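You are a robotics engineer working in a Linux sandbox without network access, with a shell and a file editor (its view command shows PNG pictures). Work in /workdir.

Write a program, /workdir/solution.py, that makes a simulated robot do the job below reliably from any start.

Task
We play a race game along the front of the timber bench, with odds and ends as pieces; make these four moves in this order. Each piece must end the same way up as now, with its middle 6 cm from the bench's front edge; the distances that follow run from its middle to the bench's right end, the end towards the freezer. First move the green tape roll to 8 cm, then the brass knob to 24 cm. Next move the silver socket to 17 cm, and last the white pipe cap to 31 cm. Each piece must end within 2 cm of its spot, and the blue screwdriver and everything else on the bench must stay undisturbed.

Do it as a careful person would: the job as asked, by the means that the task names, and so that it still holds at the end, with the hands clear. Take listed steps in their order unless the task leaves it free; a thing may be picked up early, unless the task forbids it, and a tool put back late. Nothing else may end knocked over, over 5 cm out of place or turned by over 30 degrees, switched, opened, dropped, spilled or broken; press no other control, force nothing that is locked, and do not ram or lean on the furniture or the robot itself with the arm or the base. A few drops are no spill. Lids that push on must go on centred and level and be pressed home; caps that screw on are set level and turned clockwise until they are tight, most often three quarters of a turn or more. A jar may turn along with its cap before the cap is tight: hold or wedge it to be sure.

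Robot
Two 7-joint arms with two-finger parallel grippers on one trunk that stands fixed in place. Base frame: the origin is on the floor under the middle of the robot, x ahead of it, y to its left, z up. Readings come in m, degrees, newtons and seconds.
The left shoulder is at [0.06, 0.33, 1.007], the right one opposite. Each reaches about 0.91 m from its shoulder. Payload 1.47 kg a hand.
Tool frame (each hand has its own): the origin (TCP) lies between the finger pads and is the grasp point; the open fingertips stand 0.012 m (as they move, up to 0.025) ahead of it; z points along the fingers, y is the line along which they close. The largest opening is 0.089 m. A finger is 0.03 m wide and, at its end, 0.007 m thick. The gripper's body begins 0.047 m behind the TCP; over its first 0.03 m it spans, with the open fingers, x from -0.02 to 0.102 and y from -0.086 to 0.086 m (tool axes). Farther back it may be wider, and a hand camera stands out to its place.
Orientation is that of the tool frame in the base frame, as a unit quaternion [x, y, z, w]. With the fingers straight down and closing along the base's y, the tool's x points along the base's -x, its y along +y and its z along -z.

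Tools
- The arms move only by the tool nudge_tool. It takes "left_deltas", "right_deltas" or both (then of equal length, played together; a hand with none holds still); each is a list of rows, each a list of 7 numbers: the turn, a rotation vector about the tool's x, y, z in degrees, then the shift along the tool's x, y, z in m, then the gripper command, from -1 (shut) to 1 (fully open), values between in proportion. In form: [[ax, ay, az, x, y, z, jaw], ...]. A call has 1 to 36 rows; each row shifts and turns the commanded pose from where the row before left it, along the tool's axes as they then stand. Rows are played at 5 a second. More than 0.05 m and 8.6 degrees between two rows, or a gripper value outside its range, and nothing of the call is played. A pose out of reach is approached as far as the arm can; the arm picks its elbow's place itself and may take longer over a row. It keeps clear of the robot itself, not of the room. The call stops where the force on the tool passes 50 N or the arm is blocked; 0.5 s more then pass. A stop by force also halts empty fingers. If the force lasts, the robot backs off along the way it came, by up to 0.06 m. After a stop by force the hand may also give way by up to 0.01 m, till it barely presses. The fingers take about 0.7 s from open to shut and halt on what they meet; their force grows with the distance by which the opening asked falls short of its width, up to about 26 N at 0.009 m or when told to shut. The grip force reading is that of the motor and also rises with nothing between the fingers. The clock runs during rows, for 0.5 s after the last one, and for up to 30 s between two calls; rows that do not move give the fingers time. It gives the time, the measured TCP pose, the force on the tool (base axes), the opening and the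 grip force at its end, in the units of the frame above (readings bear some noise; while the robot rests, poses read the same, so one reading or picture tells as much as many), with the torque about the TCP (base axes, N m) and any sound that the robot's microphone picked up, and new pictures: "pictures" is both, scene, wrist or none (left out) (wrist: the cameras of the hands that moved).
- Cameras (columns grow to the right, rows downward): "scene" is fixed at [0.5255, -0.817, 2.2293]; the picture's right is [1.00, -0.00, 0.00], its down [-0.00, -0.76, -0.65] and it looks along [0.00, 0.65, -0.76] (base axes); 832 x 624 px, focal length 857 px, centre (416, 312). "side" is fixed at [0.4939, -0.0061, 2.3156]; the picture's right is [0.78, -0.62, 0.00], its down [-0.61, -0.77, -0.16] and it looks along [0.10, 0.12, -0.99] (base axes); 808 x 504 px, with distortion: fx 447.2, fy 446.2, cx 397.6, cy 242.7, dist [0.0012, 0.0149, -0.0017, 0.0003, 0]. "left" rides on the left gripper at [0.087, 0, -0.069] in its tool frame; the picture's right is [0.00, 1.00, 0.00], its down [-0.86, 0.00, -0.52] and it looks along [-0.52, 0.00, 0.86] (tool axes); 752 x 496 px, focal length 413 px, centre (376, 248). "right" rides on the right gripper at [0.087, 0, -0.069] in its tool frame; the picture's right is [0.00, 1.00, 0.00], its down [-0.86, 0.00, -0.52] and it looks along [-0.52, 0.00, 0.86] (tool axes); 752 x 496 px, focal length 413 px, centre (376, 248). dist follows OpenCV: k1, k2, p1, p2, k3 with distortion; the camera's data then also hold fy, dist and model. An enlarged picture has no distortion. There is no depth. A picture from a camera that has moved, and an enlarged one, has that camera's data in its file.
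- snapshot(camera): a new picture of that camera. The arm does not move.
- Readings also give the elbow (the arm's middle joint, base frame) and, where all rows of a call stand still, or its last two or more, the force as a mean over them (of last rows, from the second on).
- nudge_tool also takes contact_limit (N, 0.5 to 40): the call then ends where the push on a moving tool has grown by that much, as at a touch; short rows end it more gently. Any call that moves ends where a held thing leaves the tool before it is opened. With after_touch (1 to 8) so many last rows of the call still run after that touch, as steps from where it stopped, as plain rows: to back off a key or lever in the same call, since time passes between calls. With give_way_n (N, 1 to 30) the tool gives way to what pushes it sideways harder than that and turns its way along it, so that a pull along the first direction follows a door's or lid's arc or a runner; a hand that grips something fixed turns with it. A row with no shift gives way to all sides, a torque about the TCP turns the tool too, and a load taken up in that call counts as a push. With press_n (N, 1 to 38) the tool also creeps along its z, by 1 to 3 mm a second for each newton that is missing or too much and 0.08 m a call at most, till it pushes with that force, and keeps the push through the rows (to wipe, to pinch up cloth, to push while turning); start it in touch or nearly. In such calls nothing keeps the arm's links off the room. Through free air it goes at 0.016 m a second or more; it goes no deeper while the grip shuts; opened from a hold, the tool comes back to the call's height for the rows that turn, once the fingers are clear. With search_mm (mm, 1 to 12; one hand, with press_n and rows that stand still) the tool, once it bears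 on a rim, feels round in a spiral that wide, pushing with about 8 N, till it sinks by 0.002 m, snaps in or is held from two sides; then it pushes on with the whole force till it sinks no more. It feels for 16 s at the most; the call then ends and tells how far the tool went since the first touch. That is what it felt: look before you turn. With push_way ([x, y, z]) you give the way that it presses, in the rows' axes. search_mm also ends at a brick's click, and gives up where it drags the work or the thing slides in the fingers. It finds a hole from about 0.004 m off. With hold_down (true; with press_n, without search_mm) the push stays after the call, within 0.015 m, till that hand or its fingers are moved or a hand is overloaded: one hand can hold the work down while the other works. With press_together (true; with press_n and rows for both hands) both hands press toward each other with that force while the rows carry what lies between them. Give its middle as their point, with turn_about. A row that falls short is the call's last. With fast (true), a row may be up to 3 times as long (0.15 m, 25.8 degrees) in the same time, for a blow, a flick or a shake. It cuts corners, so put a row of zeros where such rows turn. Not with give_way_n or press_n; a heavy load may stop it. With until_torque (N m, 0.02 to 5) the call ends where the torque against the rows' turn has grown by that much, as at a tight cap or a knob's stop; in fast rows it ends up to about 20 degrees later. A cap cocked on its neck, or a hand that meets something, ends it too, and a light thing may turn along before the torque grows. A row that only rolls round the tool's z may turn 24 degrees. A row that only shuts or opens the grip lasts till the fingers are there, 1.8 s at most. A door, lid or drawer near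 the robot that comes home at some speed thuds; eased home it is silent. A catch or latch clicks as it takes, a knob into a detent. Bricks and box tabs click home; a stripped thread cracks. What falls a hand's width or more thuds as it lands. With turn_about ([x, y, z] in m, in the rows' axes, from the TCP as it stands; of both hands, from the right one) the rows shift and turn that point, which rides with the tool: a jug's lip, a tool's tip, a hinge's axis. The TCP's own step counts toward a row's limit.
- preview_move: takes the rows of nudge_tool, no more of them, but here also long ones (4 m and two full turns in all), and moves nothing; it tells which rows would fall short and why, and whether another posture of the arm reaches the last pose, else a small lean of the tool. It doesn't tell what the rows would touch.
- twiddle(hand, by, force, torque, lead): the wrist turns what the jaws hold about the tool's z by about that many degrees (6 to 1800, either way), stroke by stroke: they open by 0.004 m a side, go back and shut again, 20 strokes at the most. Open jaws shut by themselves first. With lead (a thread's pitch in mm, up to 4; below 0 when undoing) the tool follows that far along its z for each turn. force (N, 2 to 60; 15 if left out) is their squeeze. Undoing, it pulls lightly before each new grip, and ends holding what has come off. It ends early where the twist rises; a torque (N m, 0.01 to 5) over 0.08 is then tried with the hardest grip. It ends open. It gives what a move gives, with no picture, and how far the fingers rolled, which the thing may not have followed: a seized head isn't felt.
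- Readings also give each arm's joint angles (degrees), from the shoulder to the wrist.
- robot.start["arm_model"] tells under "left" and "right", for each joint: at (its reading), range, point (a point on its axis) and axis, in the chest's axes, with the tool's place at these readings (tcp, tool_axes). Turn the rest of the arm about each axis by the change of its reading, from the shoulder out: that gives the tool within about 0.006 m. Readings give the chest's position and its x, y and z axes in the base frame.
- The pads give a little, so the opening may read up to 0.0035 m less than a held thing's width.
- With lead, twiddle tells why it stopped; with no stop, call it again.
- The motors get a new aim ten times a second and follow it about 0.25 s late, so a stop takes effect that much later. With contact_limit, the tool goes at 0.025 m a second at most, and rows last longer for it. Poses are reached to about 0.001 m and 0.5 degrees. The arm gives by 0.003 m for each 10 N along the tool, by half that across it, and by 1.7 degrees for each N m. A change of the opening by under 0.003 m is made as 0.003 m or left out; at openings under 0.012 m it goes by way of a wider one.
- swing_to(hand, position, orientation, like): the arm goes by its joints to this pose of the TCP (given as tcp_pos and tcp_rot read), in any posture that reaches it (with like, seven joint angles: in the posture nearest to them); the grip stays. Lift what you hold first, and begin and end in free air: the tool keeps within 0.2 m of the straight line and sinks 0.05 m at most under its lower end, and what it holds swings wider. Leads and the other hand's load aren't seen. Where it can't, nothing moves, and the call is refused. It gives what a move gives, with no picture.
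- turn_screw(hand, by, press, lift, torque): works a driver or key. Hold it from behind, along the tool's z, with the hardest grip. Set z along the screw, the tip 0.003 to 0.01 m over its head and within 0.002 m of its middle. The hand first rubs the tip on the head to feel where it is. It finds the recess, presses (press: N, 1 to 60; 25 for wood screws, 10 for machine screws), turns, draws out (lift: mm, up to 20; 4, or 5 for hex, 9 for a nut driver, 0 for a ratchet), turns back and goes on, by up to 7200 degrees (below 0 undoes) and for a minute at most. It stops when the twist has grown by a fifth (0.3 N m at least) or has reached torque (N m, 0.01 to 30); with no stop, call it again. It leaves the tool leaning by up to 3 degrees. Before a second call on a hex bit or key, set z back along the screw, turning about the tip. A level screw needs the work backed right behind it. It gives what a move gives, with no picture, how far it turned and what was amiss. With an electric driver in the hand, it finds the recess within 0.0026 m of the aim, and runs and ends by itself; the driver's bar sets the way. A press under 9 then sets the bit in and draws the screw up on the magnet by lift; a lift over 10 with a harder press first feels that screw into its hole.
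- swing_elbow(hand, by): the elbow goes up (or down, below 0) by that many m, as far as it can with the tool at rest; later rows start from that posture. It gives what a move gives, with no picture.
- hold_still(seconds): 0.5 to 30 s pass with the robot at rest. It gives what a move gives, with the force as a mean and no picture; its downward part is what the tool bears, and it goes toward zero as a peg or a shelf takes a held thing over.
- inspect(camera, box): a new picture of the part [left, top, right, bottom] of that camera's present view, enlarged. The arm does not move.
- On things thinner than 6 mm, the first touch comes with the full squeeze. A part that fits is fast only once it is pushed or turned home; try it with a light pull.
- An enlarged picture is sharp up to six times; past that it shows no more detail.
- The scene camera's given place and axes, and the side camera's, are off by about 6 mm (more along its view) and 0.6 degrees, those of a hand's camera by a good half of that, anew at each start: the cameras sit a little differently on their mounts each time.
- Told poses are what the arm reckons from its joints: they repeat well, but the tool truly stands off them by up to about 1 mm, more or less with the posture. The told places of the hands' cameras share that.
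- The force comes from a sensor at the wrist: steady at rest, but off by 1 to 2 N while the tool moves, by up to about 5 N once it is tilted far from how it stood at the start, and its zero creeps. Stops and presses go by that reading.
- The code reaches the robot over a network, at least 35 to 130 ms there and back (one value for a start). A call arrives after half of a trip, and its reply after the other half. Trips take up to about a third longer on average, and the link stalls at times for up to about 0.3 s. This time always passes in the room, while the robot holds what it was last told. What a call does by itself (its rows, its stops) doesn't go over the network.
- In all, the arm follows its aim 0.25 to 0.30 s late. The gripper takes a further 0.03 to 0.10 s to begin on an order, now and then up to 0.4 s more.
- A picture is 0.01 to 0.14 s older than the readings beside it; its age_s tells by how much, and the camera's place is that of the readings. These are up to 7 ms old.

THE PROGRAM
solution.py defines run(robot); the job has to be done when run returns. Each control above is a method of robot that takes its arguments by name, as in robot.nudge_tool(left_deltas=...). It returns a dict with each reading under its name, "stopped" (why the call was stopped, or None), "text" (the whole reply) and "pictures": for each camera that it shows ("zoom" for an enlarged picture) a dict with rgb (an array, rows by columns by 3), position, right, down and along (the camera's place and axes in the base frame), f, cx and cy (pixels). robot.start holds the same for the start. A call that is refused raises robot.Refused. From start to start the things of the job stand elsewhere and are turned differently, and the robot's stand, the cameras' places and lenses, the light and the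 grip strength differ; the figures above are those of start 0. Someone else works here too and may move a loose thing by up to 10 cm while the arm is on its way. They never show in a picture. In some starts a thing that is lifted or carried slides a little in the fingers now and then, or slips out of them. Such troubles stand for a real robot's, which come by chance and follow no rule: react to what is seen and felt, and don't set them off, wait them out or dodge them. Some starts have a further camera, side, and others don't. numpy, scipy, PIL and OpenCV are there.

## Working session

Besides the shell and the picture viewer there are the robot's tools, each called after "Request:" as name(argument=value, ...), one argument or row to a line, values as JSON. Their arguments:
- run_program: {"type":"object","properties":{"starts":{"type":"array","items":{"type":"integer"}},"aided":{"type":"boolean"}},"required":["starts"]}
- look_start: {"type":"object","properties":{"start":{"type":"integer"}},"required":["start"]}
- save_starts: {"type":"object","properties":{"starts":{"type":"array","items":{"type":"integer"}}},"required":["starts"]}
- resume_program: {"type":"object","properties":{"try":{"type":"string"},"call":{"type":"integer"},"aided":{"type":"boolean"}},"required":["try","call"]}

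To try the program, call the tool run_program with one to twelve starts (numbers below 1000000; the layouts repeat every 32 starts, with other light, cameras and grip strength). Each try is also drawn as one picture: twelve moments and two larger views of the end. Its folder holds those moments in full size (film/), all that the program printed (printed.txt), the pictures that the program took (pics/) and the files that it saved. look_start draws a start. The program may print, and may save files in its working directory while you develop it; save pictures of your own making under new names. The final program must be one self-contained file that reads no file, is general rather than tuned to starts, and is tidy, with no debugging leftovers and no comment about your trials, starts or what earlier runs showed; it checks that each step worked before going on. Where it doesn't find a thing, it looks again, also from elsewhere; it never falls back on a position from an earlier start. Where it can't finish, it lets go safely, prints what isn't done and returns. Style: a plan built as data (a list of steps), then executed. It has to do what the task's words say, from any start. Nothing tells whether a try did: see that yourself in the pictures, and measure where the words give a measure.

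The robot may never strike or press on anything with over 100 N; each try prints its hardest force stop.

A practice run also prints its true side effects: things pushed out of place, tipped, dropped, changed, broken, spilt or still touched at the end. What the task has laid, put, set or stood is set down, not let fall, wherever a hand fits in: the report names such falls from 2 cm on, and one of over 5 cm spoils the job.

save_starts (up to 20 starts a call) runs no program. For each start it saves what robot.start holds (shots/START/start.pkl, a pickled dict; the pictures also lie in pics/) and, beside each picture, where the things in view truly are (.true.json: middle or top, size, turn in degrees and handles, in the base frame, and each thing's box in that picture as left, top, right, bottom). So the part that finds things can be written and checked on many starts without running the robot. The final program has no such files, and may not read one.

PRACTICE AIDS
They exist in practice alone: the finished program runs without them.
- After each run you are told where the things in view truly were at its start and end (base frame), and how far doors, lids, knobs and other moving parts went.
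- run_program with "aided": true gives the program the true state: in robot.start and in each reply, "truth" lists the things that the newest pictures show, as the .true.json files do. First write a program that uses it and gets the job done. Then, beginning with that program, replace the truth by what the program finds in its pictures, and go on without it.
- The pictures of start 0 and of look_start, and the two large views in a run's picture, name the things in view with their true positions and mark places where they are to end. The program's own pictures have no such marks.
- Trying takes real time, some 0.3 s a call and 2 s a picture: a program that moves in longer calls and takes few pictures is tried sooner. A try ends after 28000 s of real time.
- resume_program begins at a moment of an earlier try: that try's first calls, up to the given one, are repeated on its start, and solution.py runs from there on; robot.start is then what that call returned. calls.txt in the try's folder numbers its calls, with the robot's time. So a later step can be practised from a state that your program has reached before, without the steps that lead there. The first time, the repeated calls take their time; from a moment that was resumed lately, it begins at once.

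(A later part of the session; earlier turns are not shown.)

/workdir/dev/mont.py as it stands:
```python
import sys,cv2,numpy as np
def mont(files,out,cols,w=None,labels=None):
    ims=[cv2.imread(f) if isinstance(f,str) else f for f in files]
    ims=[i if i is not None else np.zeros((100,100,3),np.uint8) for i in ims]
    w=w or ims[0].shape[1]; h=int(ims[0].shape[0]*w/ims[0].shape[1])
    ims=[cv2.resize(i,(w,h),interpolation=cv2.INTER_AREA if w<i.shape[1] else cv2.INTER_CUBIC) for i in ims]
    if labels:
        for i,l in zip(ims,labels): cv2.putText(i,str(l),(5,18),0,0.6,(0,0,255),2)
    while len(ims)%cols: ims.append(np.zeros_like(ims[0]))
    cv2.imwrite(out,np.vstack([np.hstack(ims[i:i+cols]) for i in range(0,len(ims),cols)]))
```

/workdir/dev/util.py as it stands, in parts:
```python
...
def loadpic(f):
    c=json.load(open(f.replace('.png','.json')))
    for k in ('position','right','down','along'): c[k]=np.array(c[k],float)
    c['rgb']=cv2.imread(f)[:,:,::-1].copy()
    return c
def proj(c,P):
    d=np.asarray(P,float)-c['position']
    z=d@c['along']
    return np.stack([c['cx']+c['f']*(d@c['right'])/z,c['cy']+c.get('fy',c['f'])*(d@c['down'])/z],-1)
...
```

View /workdir/viz/a.png

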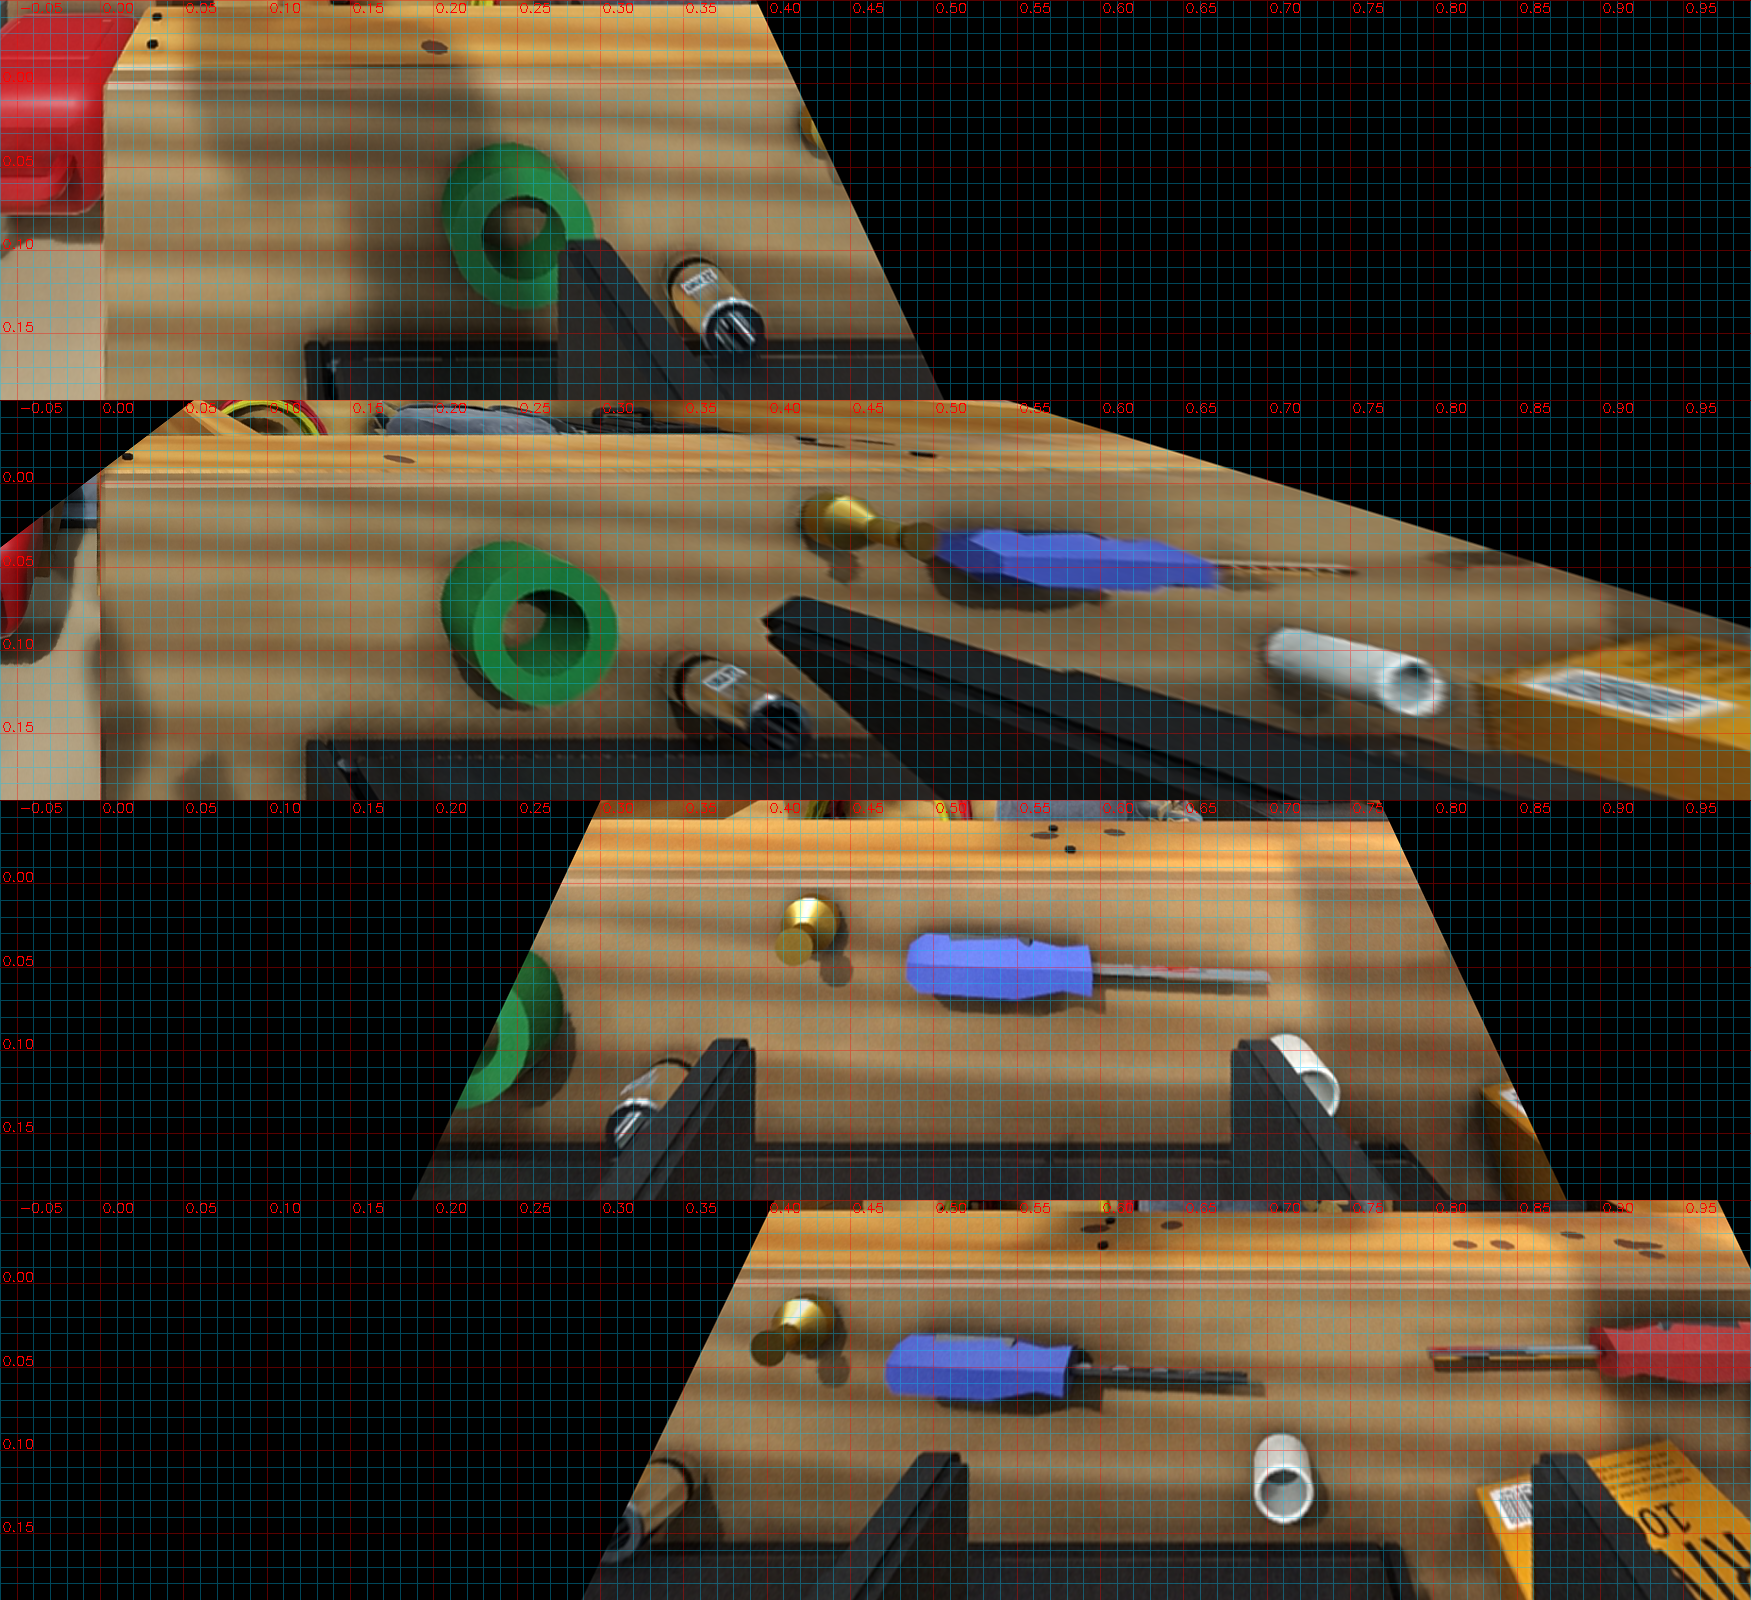

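```bash
cd /workdir/dev; python3 -c "
from util import *
def ray(c,px):
    d=c['along']+(px[0]-c['cx'])/c['f']*c['right']+(px[1]-c['cy'])/c['f']*c['down'];return d
def onz(c,px,z):
    d=ray(c,px);return c['position']+d*(z-c['position'][2])/d[2]
c=loadpic('../shots/0/pics/000_right.png')
for px in [(204,193),(180,108),(160,93)]: print(onz(c,px,0)-[0.58,-0.34,0])
c=loadpic('../runs/005_start0/pics/002_right.png')
o=np.array([0.58,-0.34,1.07])
ims=[]
for f in ['002_right','017_right','022_right','015_left']:
    c=loadpic(f'../runs/005_start0/pics/{f}.png'); im=c['rgb'][:,:,::-1].copy()
    im=cv2.resize(im,None,fx=1.25,fy=1.25)
    def L(a,b,col):
        P=np.linspace(o+a,o+b,40); 
        for p in P:
            if (p-c['position'])@c['along']>0.02: cv2.circle(im,tuple(int(x) for x in proj(c,p)*1.25),1,col,-1)
    L([0.119,0.15,0.103],[0.119,0.75,0.103],(0,0,255))
    L([0.155,0.122,0],[0.155,0.778,0],(0,255,255));L([0.155,0.122,0],[0.155,0.122,.4],(0,255,255))
    L([0,0,0],[0,1,0],(255,0,0));L([0,0,0],[.6,0,0],(255,0,0));L([0,0,-.1],[0,1,-.1],(255,0,0))
    ims.append(im)
from mont import *
mont(ims,'../viz/a.png',2)
"
```

```text
[ 0.20939733 -0.43196677  0.        ]
[-0.08559482 -0.44485127  0.        ]
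[-0.13152743 -0.49656214  0.        ]
```

View /workdir/viz/a.png

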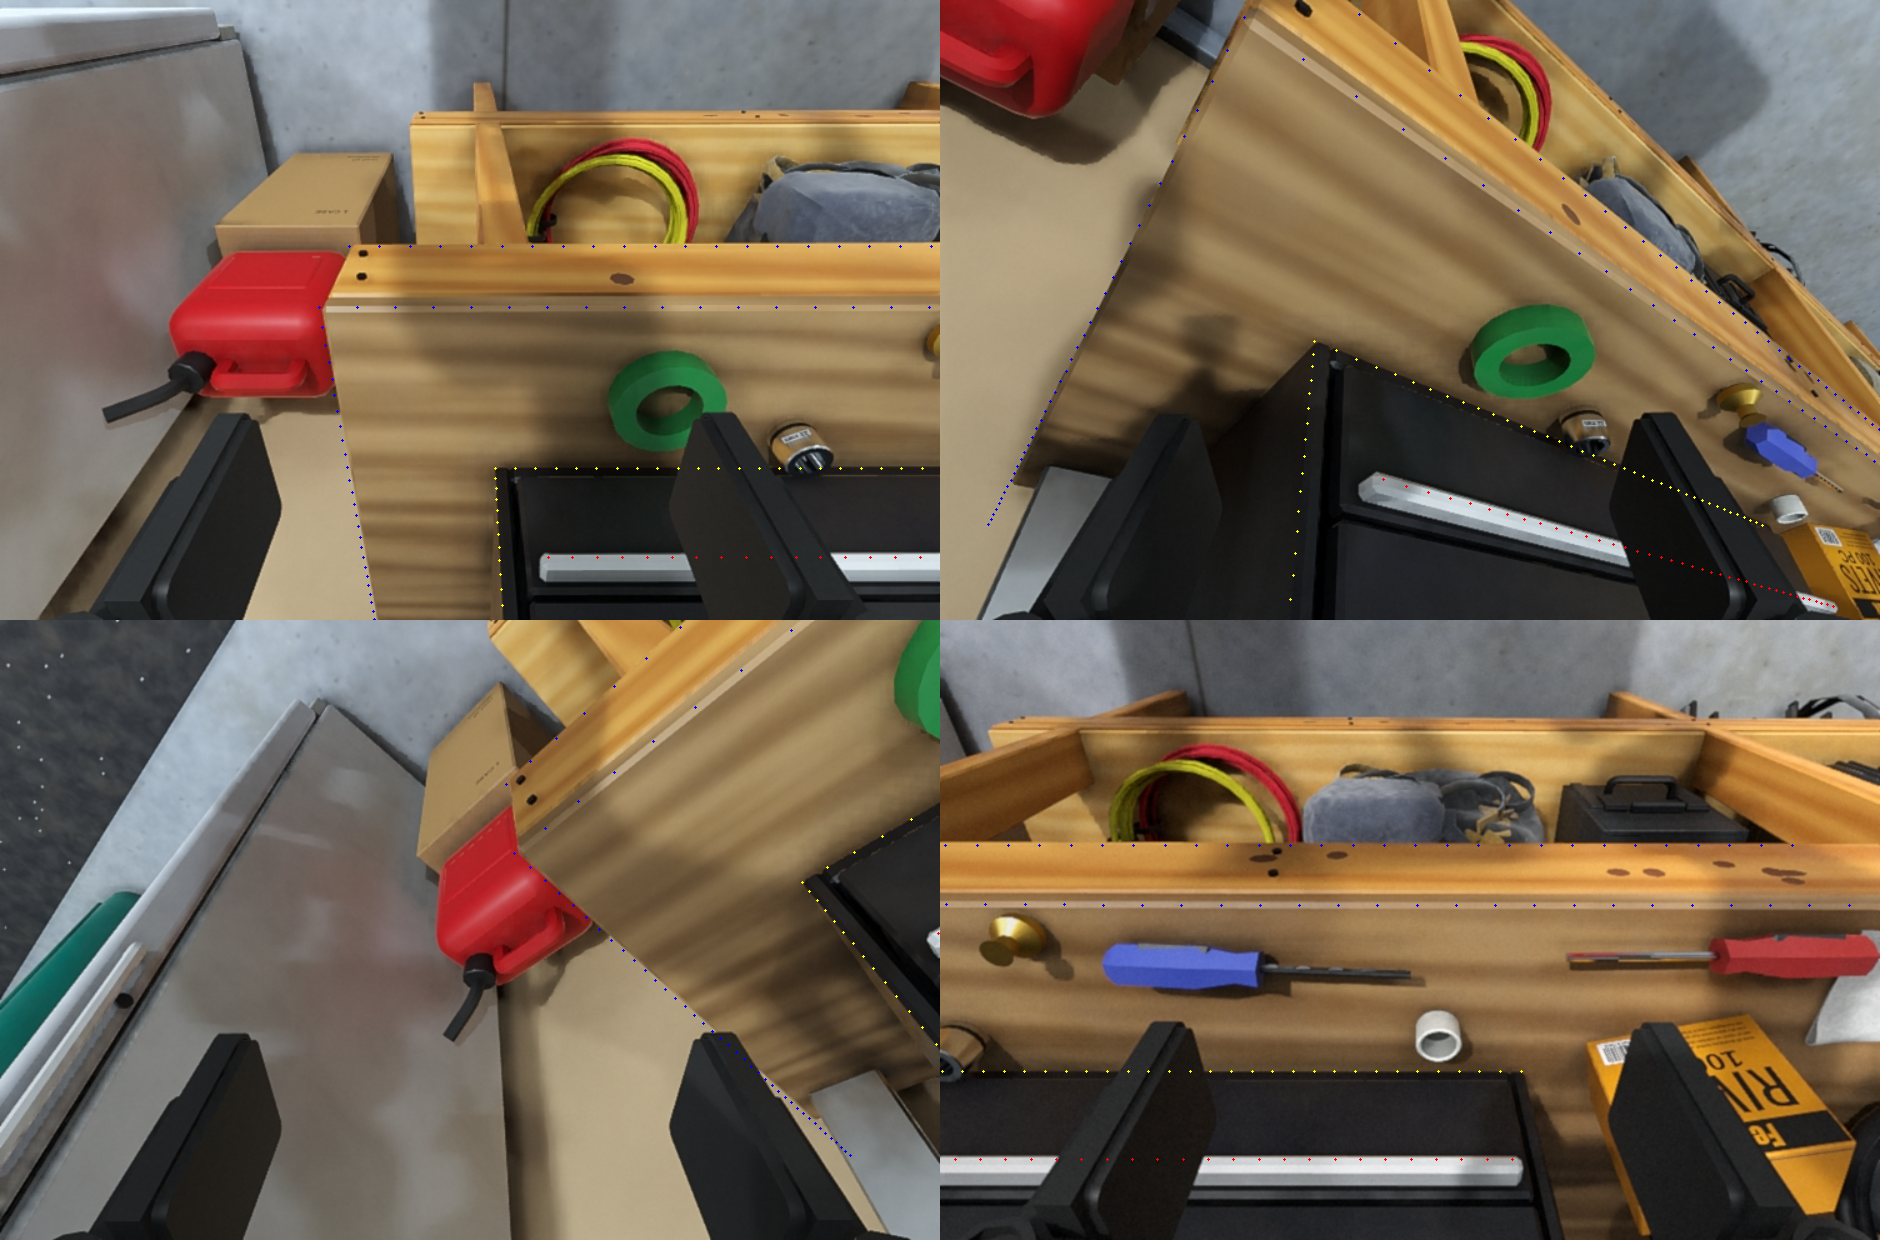

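```bash
cd /workdir/dev; cat > coarse.py <<'E'
import numpy as np, cv2, pickle, json, glob, time, sys
from scipy.optimize import minimize
TOP=1.07
def project(pic,pts):
    d=pts-pic['position']
    depth=np.maximum(d@pic['along'],1e-3)
    return pic['cx']-0.5+pic['f']*(d@pic['right'])/depth, pic['cy']-0.5+pic['f']*(d@pic['down'])/depth
def sample(img,pic,pts,border=0):
    x,y=project(pic,pts)
    shape=x.shape
    x=np.clip(x,-9,9999).astype(np.float32).reshape(-1,shape[-1]);y=np.clip(y,-9,9999).astype(np.float32).reshape(-1,shape[-1])
    out=cv2.remap(img,x,y,cv2.INTER_LINEAR,borderValue=(border,)*4)
    return out.reshape(shape+img.shape[2:])
def grid(us,vs,hs):
    return np.stack(np.meshgrid(us,vs,hs),-1).reshape(-1,3)
def maps(pic,blur):
    L=np.log(cv2.GaussianBlur(pic['rgb'].astype(np.float32),(0,0),1)+8)
    warm=L[...,0]-L[...,2]; warm-=np.percentile(warm,25)
    hue=(L[...,0]-L[...,1])-(L[...,1]-L[...,2])
    wood=np.clip((warm-0.25)/0.2,0,1)*(np.abs(hue)<0.6)
    lum=L.mean(2); lum-=np.percentile(lum,90)
    dark=np.clip((-lum-0.7)/0.3,0,1)*(1-wood)
    light=np.clip((lum+0.7)/0.3,0,1)*(1-wood)
    B=lambda a:cv2.GaussianBlur(a.astype(np.float32),(0,0),blur)
    return B(2*wood-1),B(dark-wood-0.3*light),B(light-wood-0.3*dark),B(-wood)
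along=np.linspace(0.16,0.74,7)
WOOD=np.vstack([grid([0.02,0.07,0.13],np.linspace(0.02,0.8,10),0),grid([0.2,0.3,0.4],[0.02,0.1],0),grid(0,np.linspace(0.02,0.8,10),-0.06)])
DARK=np.vstack([grid(0.155,np.linspace(0.14,0.76,8),[0.02,0.06,0.145,0.23]),grid([0.18,0.28,0.38],0.122,[0.02,0.15,0.3])])
BARS=grid(0.126,along,[0.103,0.193,0.273,0.333])
BARE=np.vstack([grid([-0.25,-0.08],np.linspace(0,0.8,5),-TOP),grid([0.0,0.05,0.1],[-0.03,-0.08],0)])
PARTS=[WOOD,DARK,BARS,BARE]
def world(pose,pts):
    yaw,u,v=[np.asarray(a)[...,None] for a in pose]
    c,s=np.cos(yaw),np.sin(yaw);U=pts[:,0]+u;V=pts[:,1]+v
    return np.stack(np.broadcast_arrays(c*U-s*V,s*U+c*V,pts[:,2]+TOP),-1)
def fit(pics):
    def scorer(blur):
        M=[(p,maps(p,blur*p['f'])) for p in pics]
        return lambda pose:sum(sample(m,p,world(pose,pts)).sum(-1) for p,ms in M for m,pts in zip(ms,PARTS))
    sc=scorer(0.012)
    U,V=np.meshgrid(np.arange(0.3,0.9,0.03),np.arange(-1.0,0.4,0.05))
    c=[]
    for yaw in np.radians(np.arange(-90,91,5)):
        s=sc((yaw,U,V));i=s.argmax();c.append((s.flat[i],yaw,U.flat[i],V.flat[i]))
    c.sort(reverse=True)
    sc=scorer(0.005);res=[]
    for k in c[:6]:
        x=np.array(k[1:]);r=minimize(lambda x:-float(sc(x)),x,method='Nelder-Mead',options=dict(initial_simplex=np.vstack([x,x+np.diag([0.04,0.015,0.03])]),xatol=1e-3,fatol=0.1))
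        res.append((-r.fun,*r.x))
    res.sort(reverse=True)
    return res,c
if __name__=='__main__':
    out={}
    for s in range(40):
        d=pickle.load(open(f'../shots/{s}/start.pkl','rb'));t=time.time()
        res,c=fit([d['pictures'][k] for k in ('scene','left','right')])
        sc,yaw,u,v=res[0]
        far=[k for k in c if abs(k[1]-yaw)>0.35][0]
        r2,_=fit([d['pictures'][k] for k in ('scene',)])
        print(s,f'{sc:.0f} yaw {np.degrees(yaw):.1f} u {u:.3f} v {v:.3f}  coarse {c[0][0]:.0f} other {far[0]:.0f} | scene only {r2[0][0]:.0f} {np.degrees(r2[0][1]):.1f} {r2[0][2]:.3f} {r2[0][3]:.3f}  t {time.time()-t:.1f}')
        out[s]=(yaw,u,v)
    pickle.dump(out,open('coarse.pkl','wb'))
E
python3 coarse.py
```

```text
0 91 yaw 0.1 u 0.579 v -0.326  coarse 66 other 32 | scene only 58 0.0 0.581 -0.351  t 1.0
1 88 yaw 0.0 u 0.593 v -0.337  coarse 64 other 20 | scene only 64 -0.2 0.593 -0.243  t 0.9
2 80 yaw 2.1 u 0.623 v -0.349  coarse 59 other 26 | scene only 71 0.4 0.623 -0.375  t 1.0
3 119 yaw 0.1 u 0.517 v -0.437  coarse 91 other 41 | scene only 73 0.3 0.521 -0.385  t 0.9
4 73 yaw 0.6 u 0.633 v -0.377  coarse 56 other 33 | scene only 63 -0.3 0.635 -0.385  t 0.8
5 101 yaw 0.1 u 0.587 v -0.439  coarse 74 other 37 | scene only 71 0.4 0.587 -0.441  t 0.9
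6 117 yaw 0.4 u 0.581 v -0.384  coarse 90 other 50 | scene only 68 0.1 0.581 -0.381  t 0.8
7 109 yaw 45.8 u 0.586 v -0.348  coarse 73 other 51 | scene only 70 45.4 0.585 -0.319  t 0.8
8 70 yaw 0.2 u 0.574 v -0.450  coarse 58 other 37 | scene only 55 -0.1 0.573 -0.408  t 0.8
9 86 yaw 0.6 u 0.577 v -0.304  coarse 65 other 38 | scene only 74 0.6 0.577 -0.334  t 0.8
10 71 yaw -3.7 u 0.588 v -0.331  coarse 56 other 26 | scene only 52 -3.2 0.585 -0.259  t 0.8
11 80 yaw -0.3 u 0.629 v -0.393  coarse 63 other 34 | scene only 65 -0.2 0.629 -0.433  t 0.8
12 99 yaw 45.3 u 0.581 v -0.350  coarse 77 other 43 | scene only 60 44.4 0.581 -0.319  t 0.8
13 84 yaw -1.8 u 0.635 v -0.304  coarse 57 other 17 | scene only 71 -2.5 0.635 -0.279  t 0.8
14 77 yaw 0.5 u 0.533 v -0.406  coarse 63 other 32 | scene only 58 0.3 0.531 -0.400  t 0.8
15 84 yaw -1.0 u 0.637 v -0.331  coarse 61 other 38 | scene only 68 -0.7 0.640 -0.315  t 0.8
16 117 yaw 0.4 u 0.528 v -0.340  coarse 85 other 43 | scene only 71 0.2 0.529 -0.330  t 0.8
17 61 yaw -0.8 u 0.645 v -0.371  coarse 46 other 20 | scene only 54 -4.9 0.659 -0.317  t 0.8
18 86 yaw -0.5 u 0.587 v -0.374  coarse 68 other 47 | scene only 66 -1.1 0.587 -0.353  t 0.9
19 97 yaw 0.2 u 0.543 v -0.390  coarse 72 other 27 | scene only 61 -0.1 0.545 -0.433  t 0.8
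20 74 yaw 0.3 u 0.544 v -0.356  coarse 64 other 19 | scene only 50 0.1 0.545 -0.342  t 0.8
21 110 yaw 0.4 u 0.595 v -0.374  coarse 78 other 34 | scene only 71 0.6 0.596 -0.378  t 0.8
22 91 yaw -0.5 u 0.582 v -0.316  coarse 69 other 26 | scene only 64 -0.4 0.581 -0.304  t 0.8
23 111 yaw 0.4 u 0.529 v -0.397  coarse 87 other 57 | scene only 69 0.4 0.531 -0.398  t 0.9
24 78 yaw 0.0 u 0.581 v -0.346  coarse 60 other 28 | scene only 55 0.2 0.582 -0.338  t 0.8
25 114 yaw 0.1 u 0.531 v -0.338  coarse 85 other 37 | scene only 62 0.8 0.538 -0.350  t 0.9
26 83 yaw 44.0 u 0.588 v -0.329  coarse 52 other 16 | scene only 57 44.1 0.589 -0.251  t 0.8
27 66 yaw -1.0 u 0.601 v -0.387  coarse 46 other 35 | scene only 65 -0.5 0.603 -0.394  t 0.8
28 112 yaw 0.4 u 0.576 v -0.330  coarse 79 other 20 | scene only 78 -0.4 0.573 -0.231  t 0.8
29 62 yaw 9.2 u 0.628 v -0.466  coarse 48 other 35 | scene only 47 9.5 0.633 -0.546  t 0.8
30 102 yaw -0.2 u 0.585 v -0.396  coarse 79 other 50 | scene only 67 -0.4 0.585 -0.388  t 0.8
31 67 yaw -45.1 u 0.643 v -0.344  coarse 49 other 28 | scene only 58 -44.7 0.644 -0.340  t 0.8
32 107 yaw -0.1 u 0.592 v -0.303  coarse 75 other 36 | scene only 71 -0.3 0.591 -0.300  t 0.9
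33 75 yaw 1.8 u 0.572 v -0.352  coarse 50 other 31 | scene only 48 2.0 0.577 -0.388  t 0.8
34 89 yaw 0.5 u 0.623 v -0.377  coarse 66 other 42 | scene only 75 0.3 0.623 -0.370  t 0.8
35 102 yaw 0.8 u 0.535 v -0.350  coarse 76 other 39 | scene only 79 0.1 0.534 -0.413  t 0.8
36 88 yaw -0.2 u 0.628 v -0.316  coarse 67 other 40 | scene only 73 -0.1 0.628 -0.360  t 0.8
37 100 yaw 0.4 u 0.569 v -0.441  coarse 81 other 56 | scene only 69 -0.2 0.572 -0.423  t 0.8
38 75 yaw -0.0 u 0.578 v -0.386  coarse 55 other 29 | scene only 44 3.2 0.598 -0.431  t 0.8
39 95 yaw 44.2 u 0.581 v -0.331  coarse 74 other 45 | scene only 62 44.8 0.583 -0.341  t 0.8
```

```bash
cd /workdir/dev; python3 -c "
from coarse import *
from mont import *
ims=[]
for s in (29,17,38):
    d=pickle.load(open(f'../shots/{s}/start.pkl','rb'))
    for k in ('scene','left'):
        p=d['pictures'][k];m=maps(p,0.5)
        ims+= [p['rgb'][:,:,::-1].copy(), (np.clip(np.dstack([m[1],m[2],m[0]]),0,1)*255).astype(np.uint8)]
mont(ims,'../viz/a.png',4,w=480)
"
```

```text
(no output)
```

View /workdir/viz/a.png

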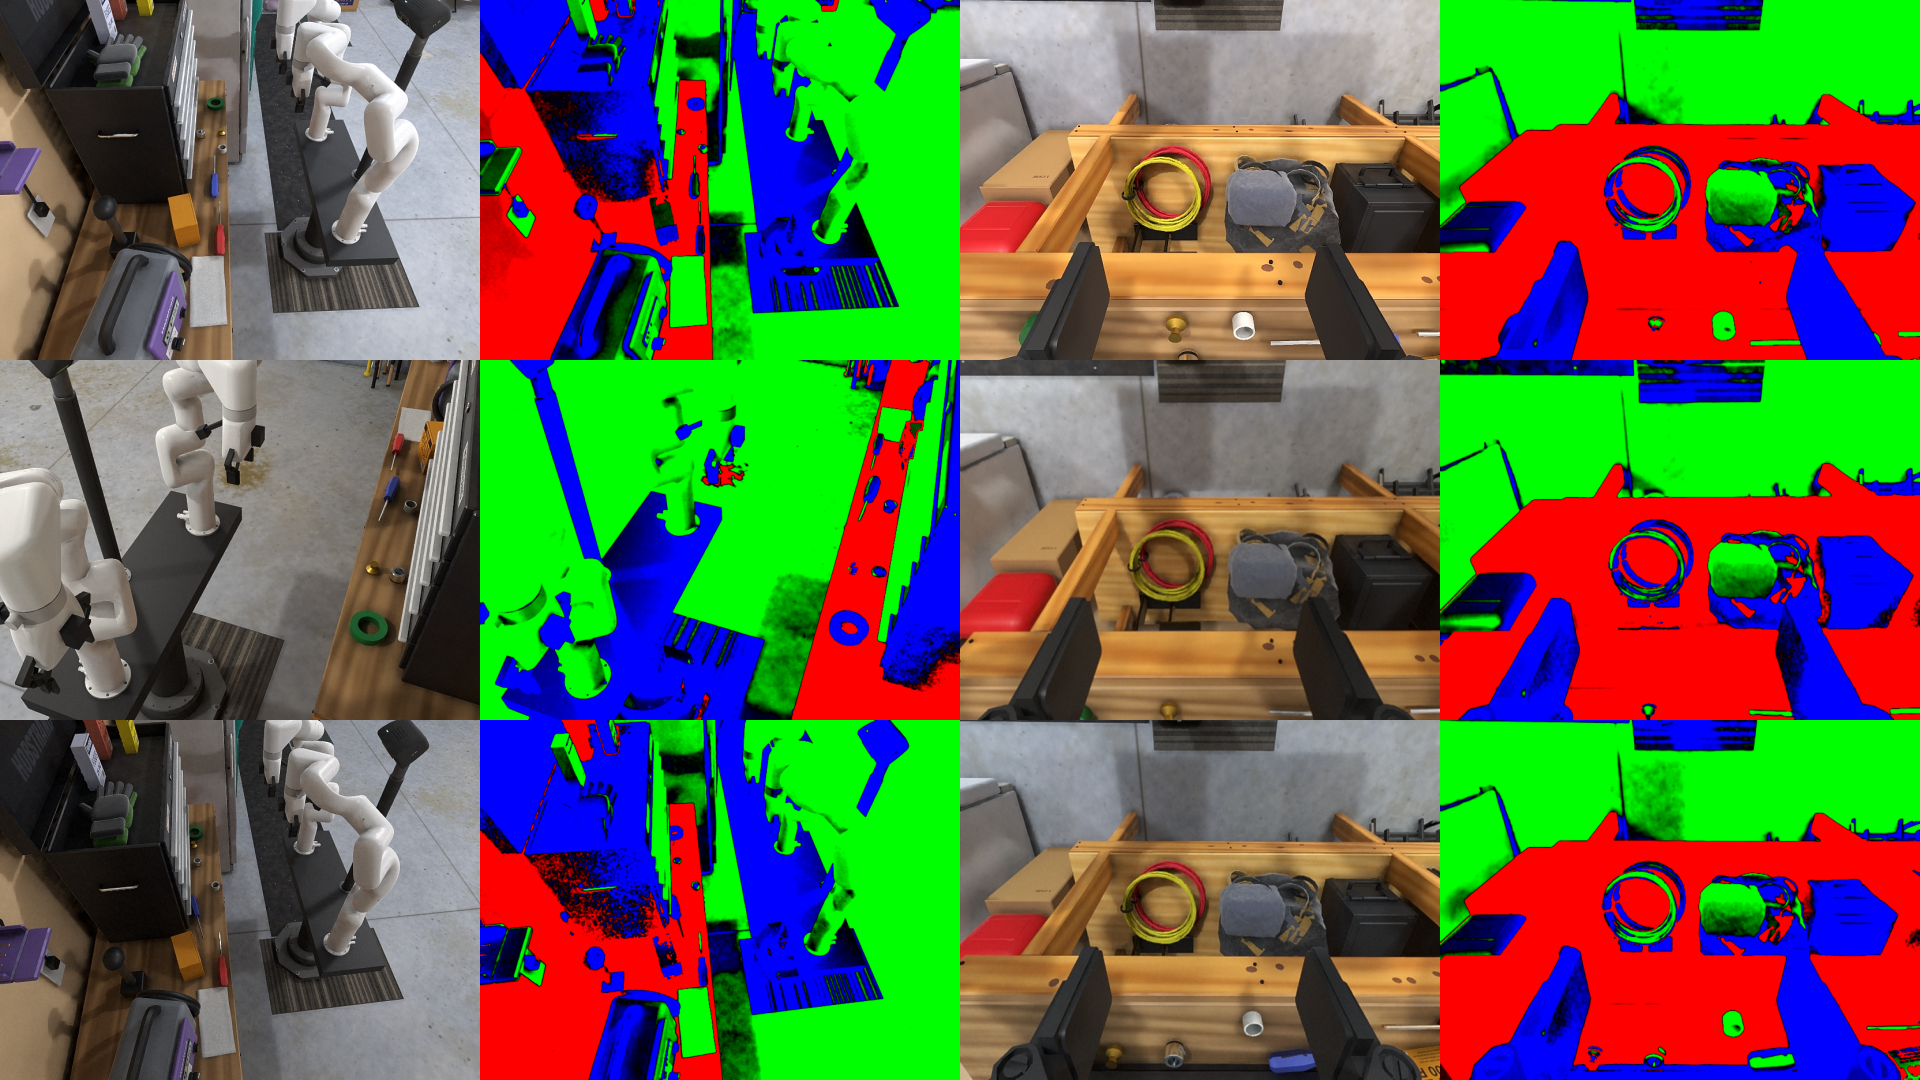

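```bash
cd /workdir/dev; cat > coarse2.py <<'E'
import numpy as np, cv2, pickle, json, glob, time, sys, itertools
from scipy.optimize import minimize
from coarse import project,TOP
WOOD,DARK,LIGHT=1,2,3
BOXES=[(WOOD,(0,0.56),(0,1.6),(-0.85,-0.76)),(WOOD,(0,0.56),(0,1.6),(-0.101,0)),(DARK,(0.155,0.46),(0.122,0.778),(0,0.45))]+[(LIGHT,(0.119,0.14),(0.145,0.755),(h-0.007,h+0.007)) for h in (0.103,0.193,0.273,0.333,0.391)]
def corners(B): return np.array([list(itertools.product(*b[1:])) for b in B],float)
CORN=corners(BOXES)
SH=4
def classes(pic):
    small=cv2.resize(pic['rgb'].astype(np.float32),None,fx=1/SH,fy=1/SH,interpolation=cv2.INTER_AREA)
    L=np.log(small+8)
    warm=L[...,0]-L[...,2]; warm-=np.percentile(warm,20)
    hue=L[...,0]-2*L[...,1]+L[...,2]
    lum=L.mean(2); lum-=np.percentile(lum,90)
    wood=(warm>0.35)&(np.abs(hue)<0.6)&(lum>-1.4)
    return np.where(wood,0,np.where(lum<-0.85,1,2))
def world(pose,pts):
    yaw,u,v=pose
    c,s=np.cos(yaw),np.sin(yaw)
    return (pts+[u,v,TOP])@np.array([[c,s,0],[-s,c,0],[0,0,1]])
def paint(pose,pic,shape,CORN=CORN):
    x,y=project(pic,world(pose,CORN))
    P=np.clip((np.stack([x,y],-1)+0.5)/SH-0.5,-2000,2000)
    P=(P*8).astype(np.int32)
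    lab=np.zeros(shape,np.uint8)
    for b,p in zip(BOXES,P): cv2.fillConvexPoly(lab,cv2.convexHull(p),b[0],shift=3)
    return lab
W=np.array([[0,0,0],[1,-0.5,-1.5],[-2,1,-0.7],[-2,-1,2]],np.float32)
def fit(pics):
    C=[(p,classes(p)) for p in pics]
    def sc(pose): return sum(W.ravel()[paint(pose,p,c.shape)*3+c].sum() for p,c in C)/1000
    g=list(itertools.product(np.radians(np.arange(-90,91,15)),np.arange(0.35,0.81,0.075),np.arange(-0.9,0.11,0.2)))
    g.sort(key=lambda x:-sc(x));res=[]
    for x in g[:4]:
        x=np.array(x)
        for k in (1,0.3):
            r=minimize(lambda x:-float(sc(x)),x,method='Nelder-Mead',options=dict(initial_simplex=np.vstack([x,x+k*np.diag([0.1,0.04,0.08])]),xatol=2e-3,fatol=0.02));x=r.x
        res.append((-r.fun,*r.x))
    res.sort(reverse=True)
    return res
if __name__=='__main__':
    out={}
    for s in range(40):
        d=pickle.load(open(f'../shots/{s}/start.pkl','rb'));t=time.time()
        res=fit([d['pictures'][k] for k in ('scene','left','right')])
        sc,yaw,u,v=res[0]
        print(s,f'{sc:.1f} yaw {np.degrees(yaw):.1f} u {u:.3f} v {v:.3f} ',np.round([r[0] for r in res],1),f't {time.time()-t:.1f}')
        out[s]=(yaw,u,v)
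    pickle.dump(out,open('coarse.pkl','wb'))
E
python3 -c "
from coarse2 import *
from mont import *
from util import loadpic
c=loadpic('../shots/0/pics/000_right.png')
for px in [(300,177),(300,192)]:
    d=c['along']+(px[0]-c['cx'])/c['f']*c['right']+(px[1]-c['cy'])/c['f']*c['down'];print(c['position']+d*(0.58-c['position'][0])/d[0]-[0.58,-0.34,1.07])
ims=[]
for s,pose in ((0,(0,.58,-.34)),(4,(0,.63,-.34)),(16,(0,.53,-.34))):
    d=pickle.load(open(f'../shots/{s}/start.pkl','rb'))
    for k in ('scene','right'):
        p=d['pictures'][k];c=classes(p);lab=paint(pose,p,c.shape)
        im=p['rgb'][:,:,::-1].copy();L=cv2.resize(lab,im.shape[1::-1],interpolation=0);im[cv2.Canny(L*60,10,20)>0]=(0,0,255)
        ims+=[im,np.array([[0,128,255],[40,40,40],[255,255,255]],np.uint8)[c]]
mont(ims,'../viz/a.png',4,w=480)
"
```

```text
[ 0.         -0.00756969 -0.68947706]
[ 0.          0.00741286 -0.59516587]
```

View /workdir/viz/a.png

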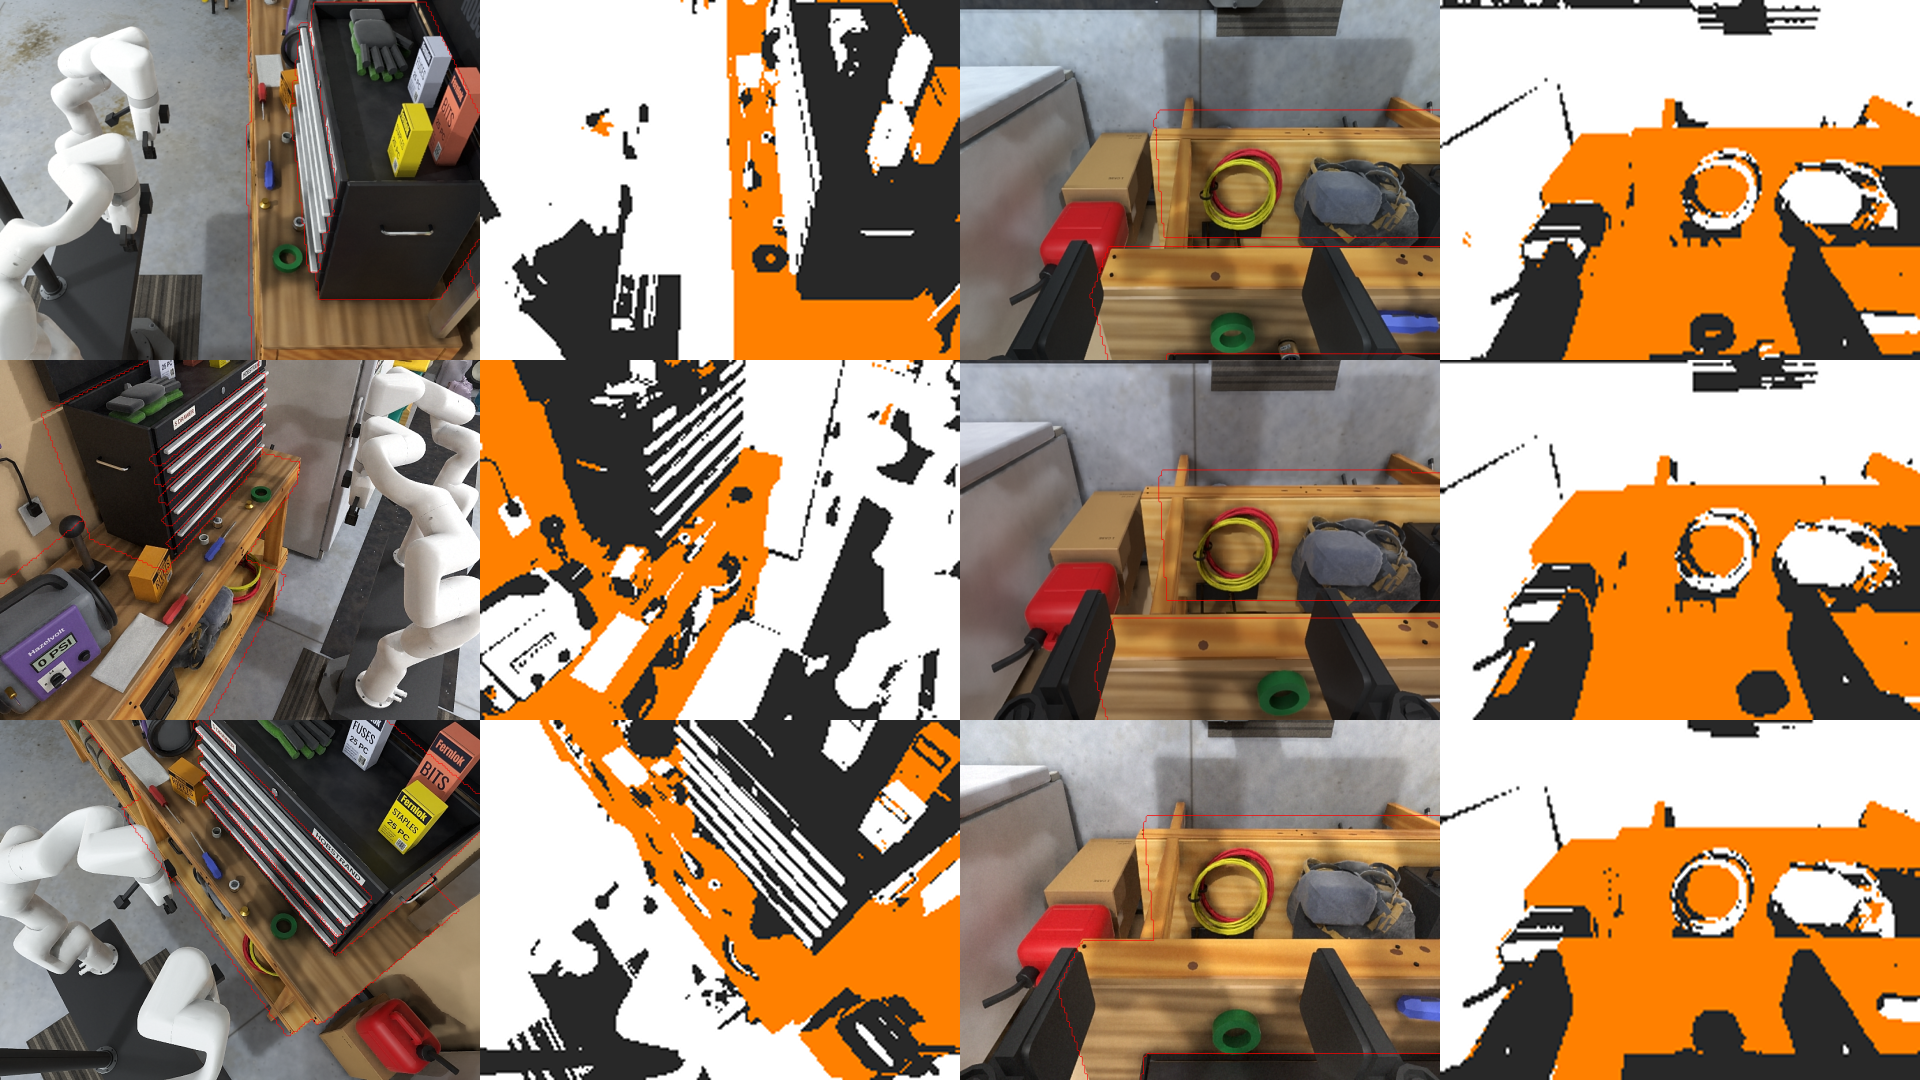

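```bash
cd /workdir/dev; sed -i 's/(-0.85,-0.76)/(-0.69,-0.595)/; s/(0.155,0.46),(0.122,0.778),(0,0.45)/(0.155,0.45),(0.122,0.778),(0,0.45)/' coarse2.py; python3 coarse2.py
```

```text
0 18.8 yaw -0.1 u 0.583 v -0.341  [18.8 18.8 18.8 11.1] t 0.3
1 17.2 yaw -0.2 u 0.591 v -0.329  [17.2 17.2 17.2 17.2] t 0.3
2 16.9 yaw -0.0 u 0.618 v -0.375  [16.9 16.9 16.8 16.8] t 0.3
3 25.2 yaw 0.4 u 0.517 v -0.443  [25.2 25.2 25.2 25.2] t 0.3
4 12.1 yaw 0.0 u 0.636 v -0.407  [12.1 12.   9.5  9.4] t 0.3
5 18.9 yaw -0.3 u 0.583 v -0.435  [18.9 18.9 18.9 18.8] t 0.3
6 16.5 yaw 0.1 u 0.585 v -0.401  [16.5 16.5 16.4 16.4] t 0.3
7 19.4 yaw 45.8 u 0.587 v -0.339  [19.4 19.4 19.4 19.4] t 0.3
8 11.8 yaw -0.1 u 0.572 v -0.402  [11.8 11.8 11.8 11.8] t 0.3
9 20.0 yaw 0.1 u 0.577 v -0.328  [20.  19.9 19.9 14.5] t 0.3
10 16.9 yaw 0.2 u 0.576 v -0.370  [16.9 16.9 16.9 16.8] t 0.3
11 17.9 yaw -0.2 u 0.629 v -0.427  [17.9 17.8 17.8 17.8] t 0.3
12 22.8 yaw 44.9 u 0.582 v -0.343  [22.8 22.8 22.7 22.7] t 0.3
13 18.1 yaw -0.2 u 0.630 v -0.326  [18.1 18.1 18.   9.7] t 0.3
14 18.2 yaw 0.1 u 0.533 v -0.400  [18.2 18.2 18.2 18.1] t 0.3
15 18.6 yaw -0.0 u 0.636 v -0.334  [18.6 18.6 18.6 18.6] t 0.3
16 21.2 yaw -0.3 u 0.524 v -0.332  [21.2 21.2 21.2 21.2] t 0.3
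17 13.3 yaw -0.0 u 0.642 v -0.388  [13.3 13.3 13.3  7.6] t 0.3
18 24.3 yaw 0.3 u 0.585 v -0.390  [24.3 24.2 24.2 15.7] t 0.3
19 20.9 yaw 0.6 u 0.536 v -0.443  [20.9 20.8 20.8 14.7] t 0.3
20 19.1 yaw -0.0 u 0.535 v -0.373  [19.1 19.1 19.1 10.7] t 0.3
21 22.6 yaw 0.1 u 0.586 v -0.383  [22.6 22.6 22.5 22.5] t 0.3
22 21.7 yaw -0.3 u 0.577 v -0.329  [21.7 21.7 21.7 13. ] t 0.3
23 28.4 yaw 0.1 u 0.531 v -0.391  [28.4 28.3 28.3 19.3] t 0.3
24 12.7 yaw 0.0 u 0.581 v -0.354  [12.7 12.6 12.6  9.3] t 0.3
25 17.6 yaw -0.3 u 0.528 v -0.340  [17.6 17.6 17.6 17.6] t 0.3
26 25.2 yaw 44.8 u 0.582 v -0.411  [25.2 25.2 25.2 24.2] t 0.3
27 12.8 yaw -1.2 u 0.605 v -0.424  [12.8 12.8 12.7  9.7] t 0.3
28 20.7 yaw 0.2 u 0.577 v -0.339  [20.7 20.7 20.7 20.6] t 0.3
29 12.5 yaw -0.4 u 0.594 v -0.403  [12.5 10.8 10.8 10.8] t 0.3
30 22.5 yaw -0.3 u 0.584 v -0.392  [22.5 22.5 22.4 22.4] t 0.3
31 15.0 yaw -44.9 u 0.640 v -0.418  [15.  15.  12.5 12.5] t 0.3
32 19.4 yaw -0.2 u 0.586 v -0.335  [19.4 19.3 19.3 19.3] t 0.3
33 11.4 yaw 0.9 u 0.582 v -0.366  [11.4 11.4 11.3  8.4] t 0.3
34 18.2 yaw -0.0 u 0.629 v -0.373  [18.2 18.2 18.   9. ] t 0.3
35 23.8 yaw 0.2 u 0.528 v -0.438  [23.8 23.8 23.8 23.7] t 0.3
36 21.7 yaw 0.7 u 0.623 v -0.389  [21.7 21.7 21.6 13. ] t 0.3
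37 25.0 yaw 0.3 u 0.572 v -0.437  [25.  25.  25.  14.1] t 0.3
38 14.4 yaw -0.3 u 0.580 v -0.384  [14.4 14.4 11.1 11.1] t 0.3
39 19.0 yaw 45.1 u 0.580 v -0.350  [19.  18.9 18.8 18.7] t 0.3
```

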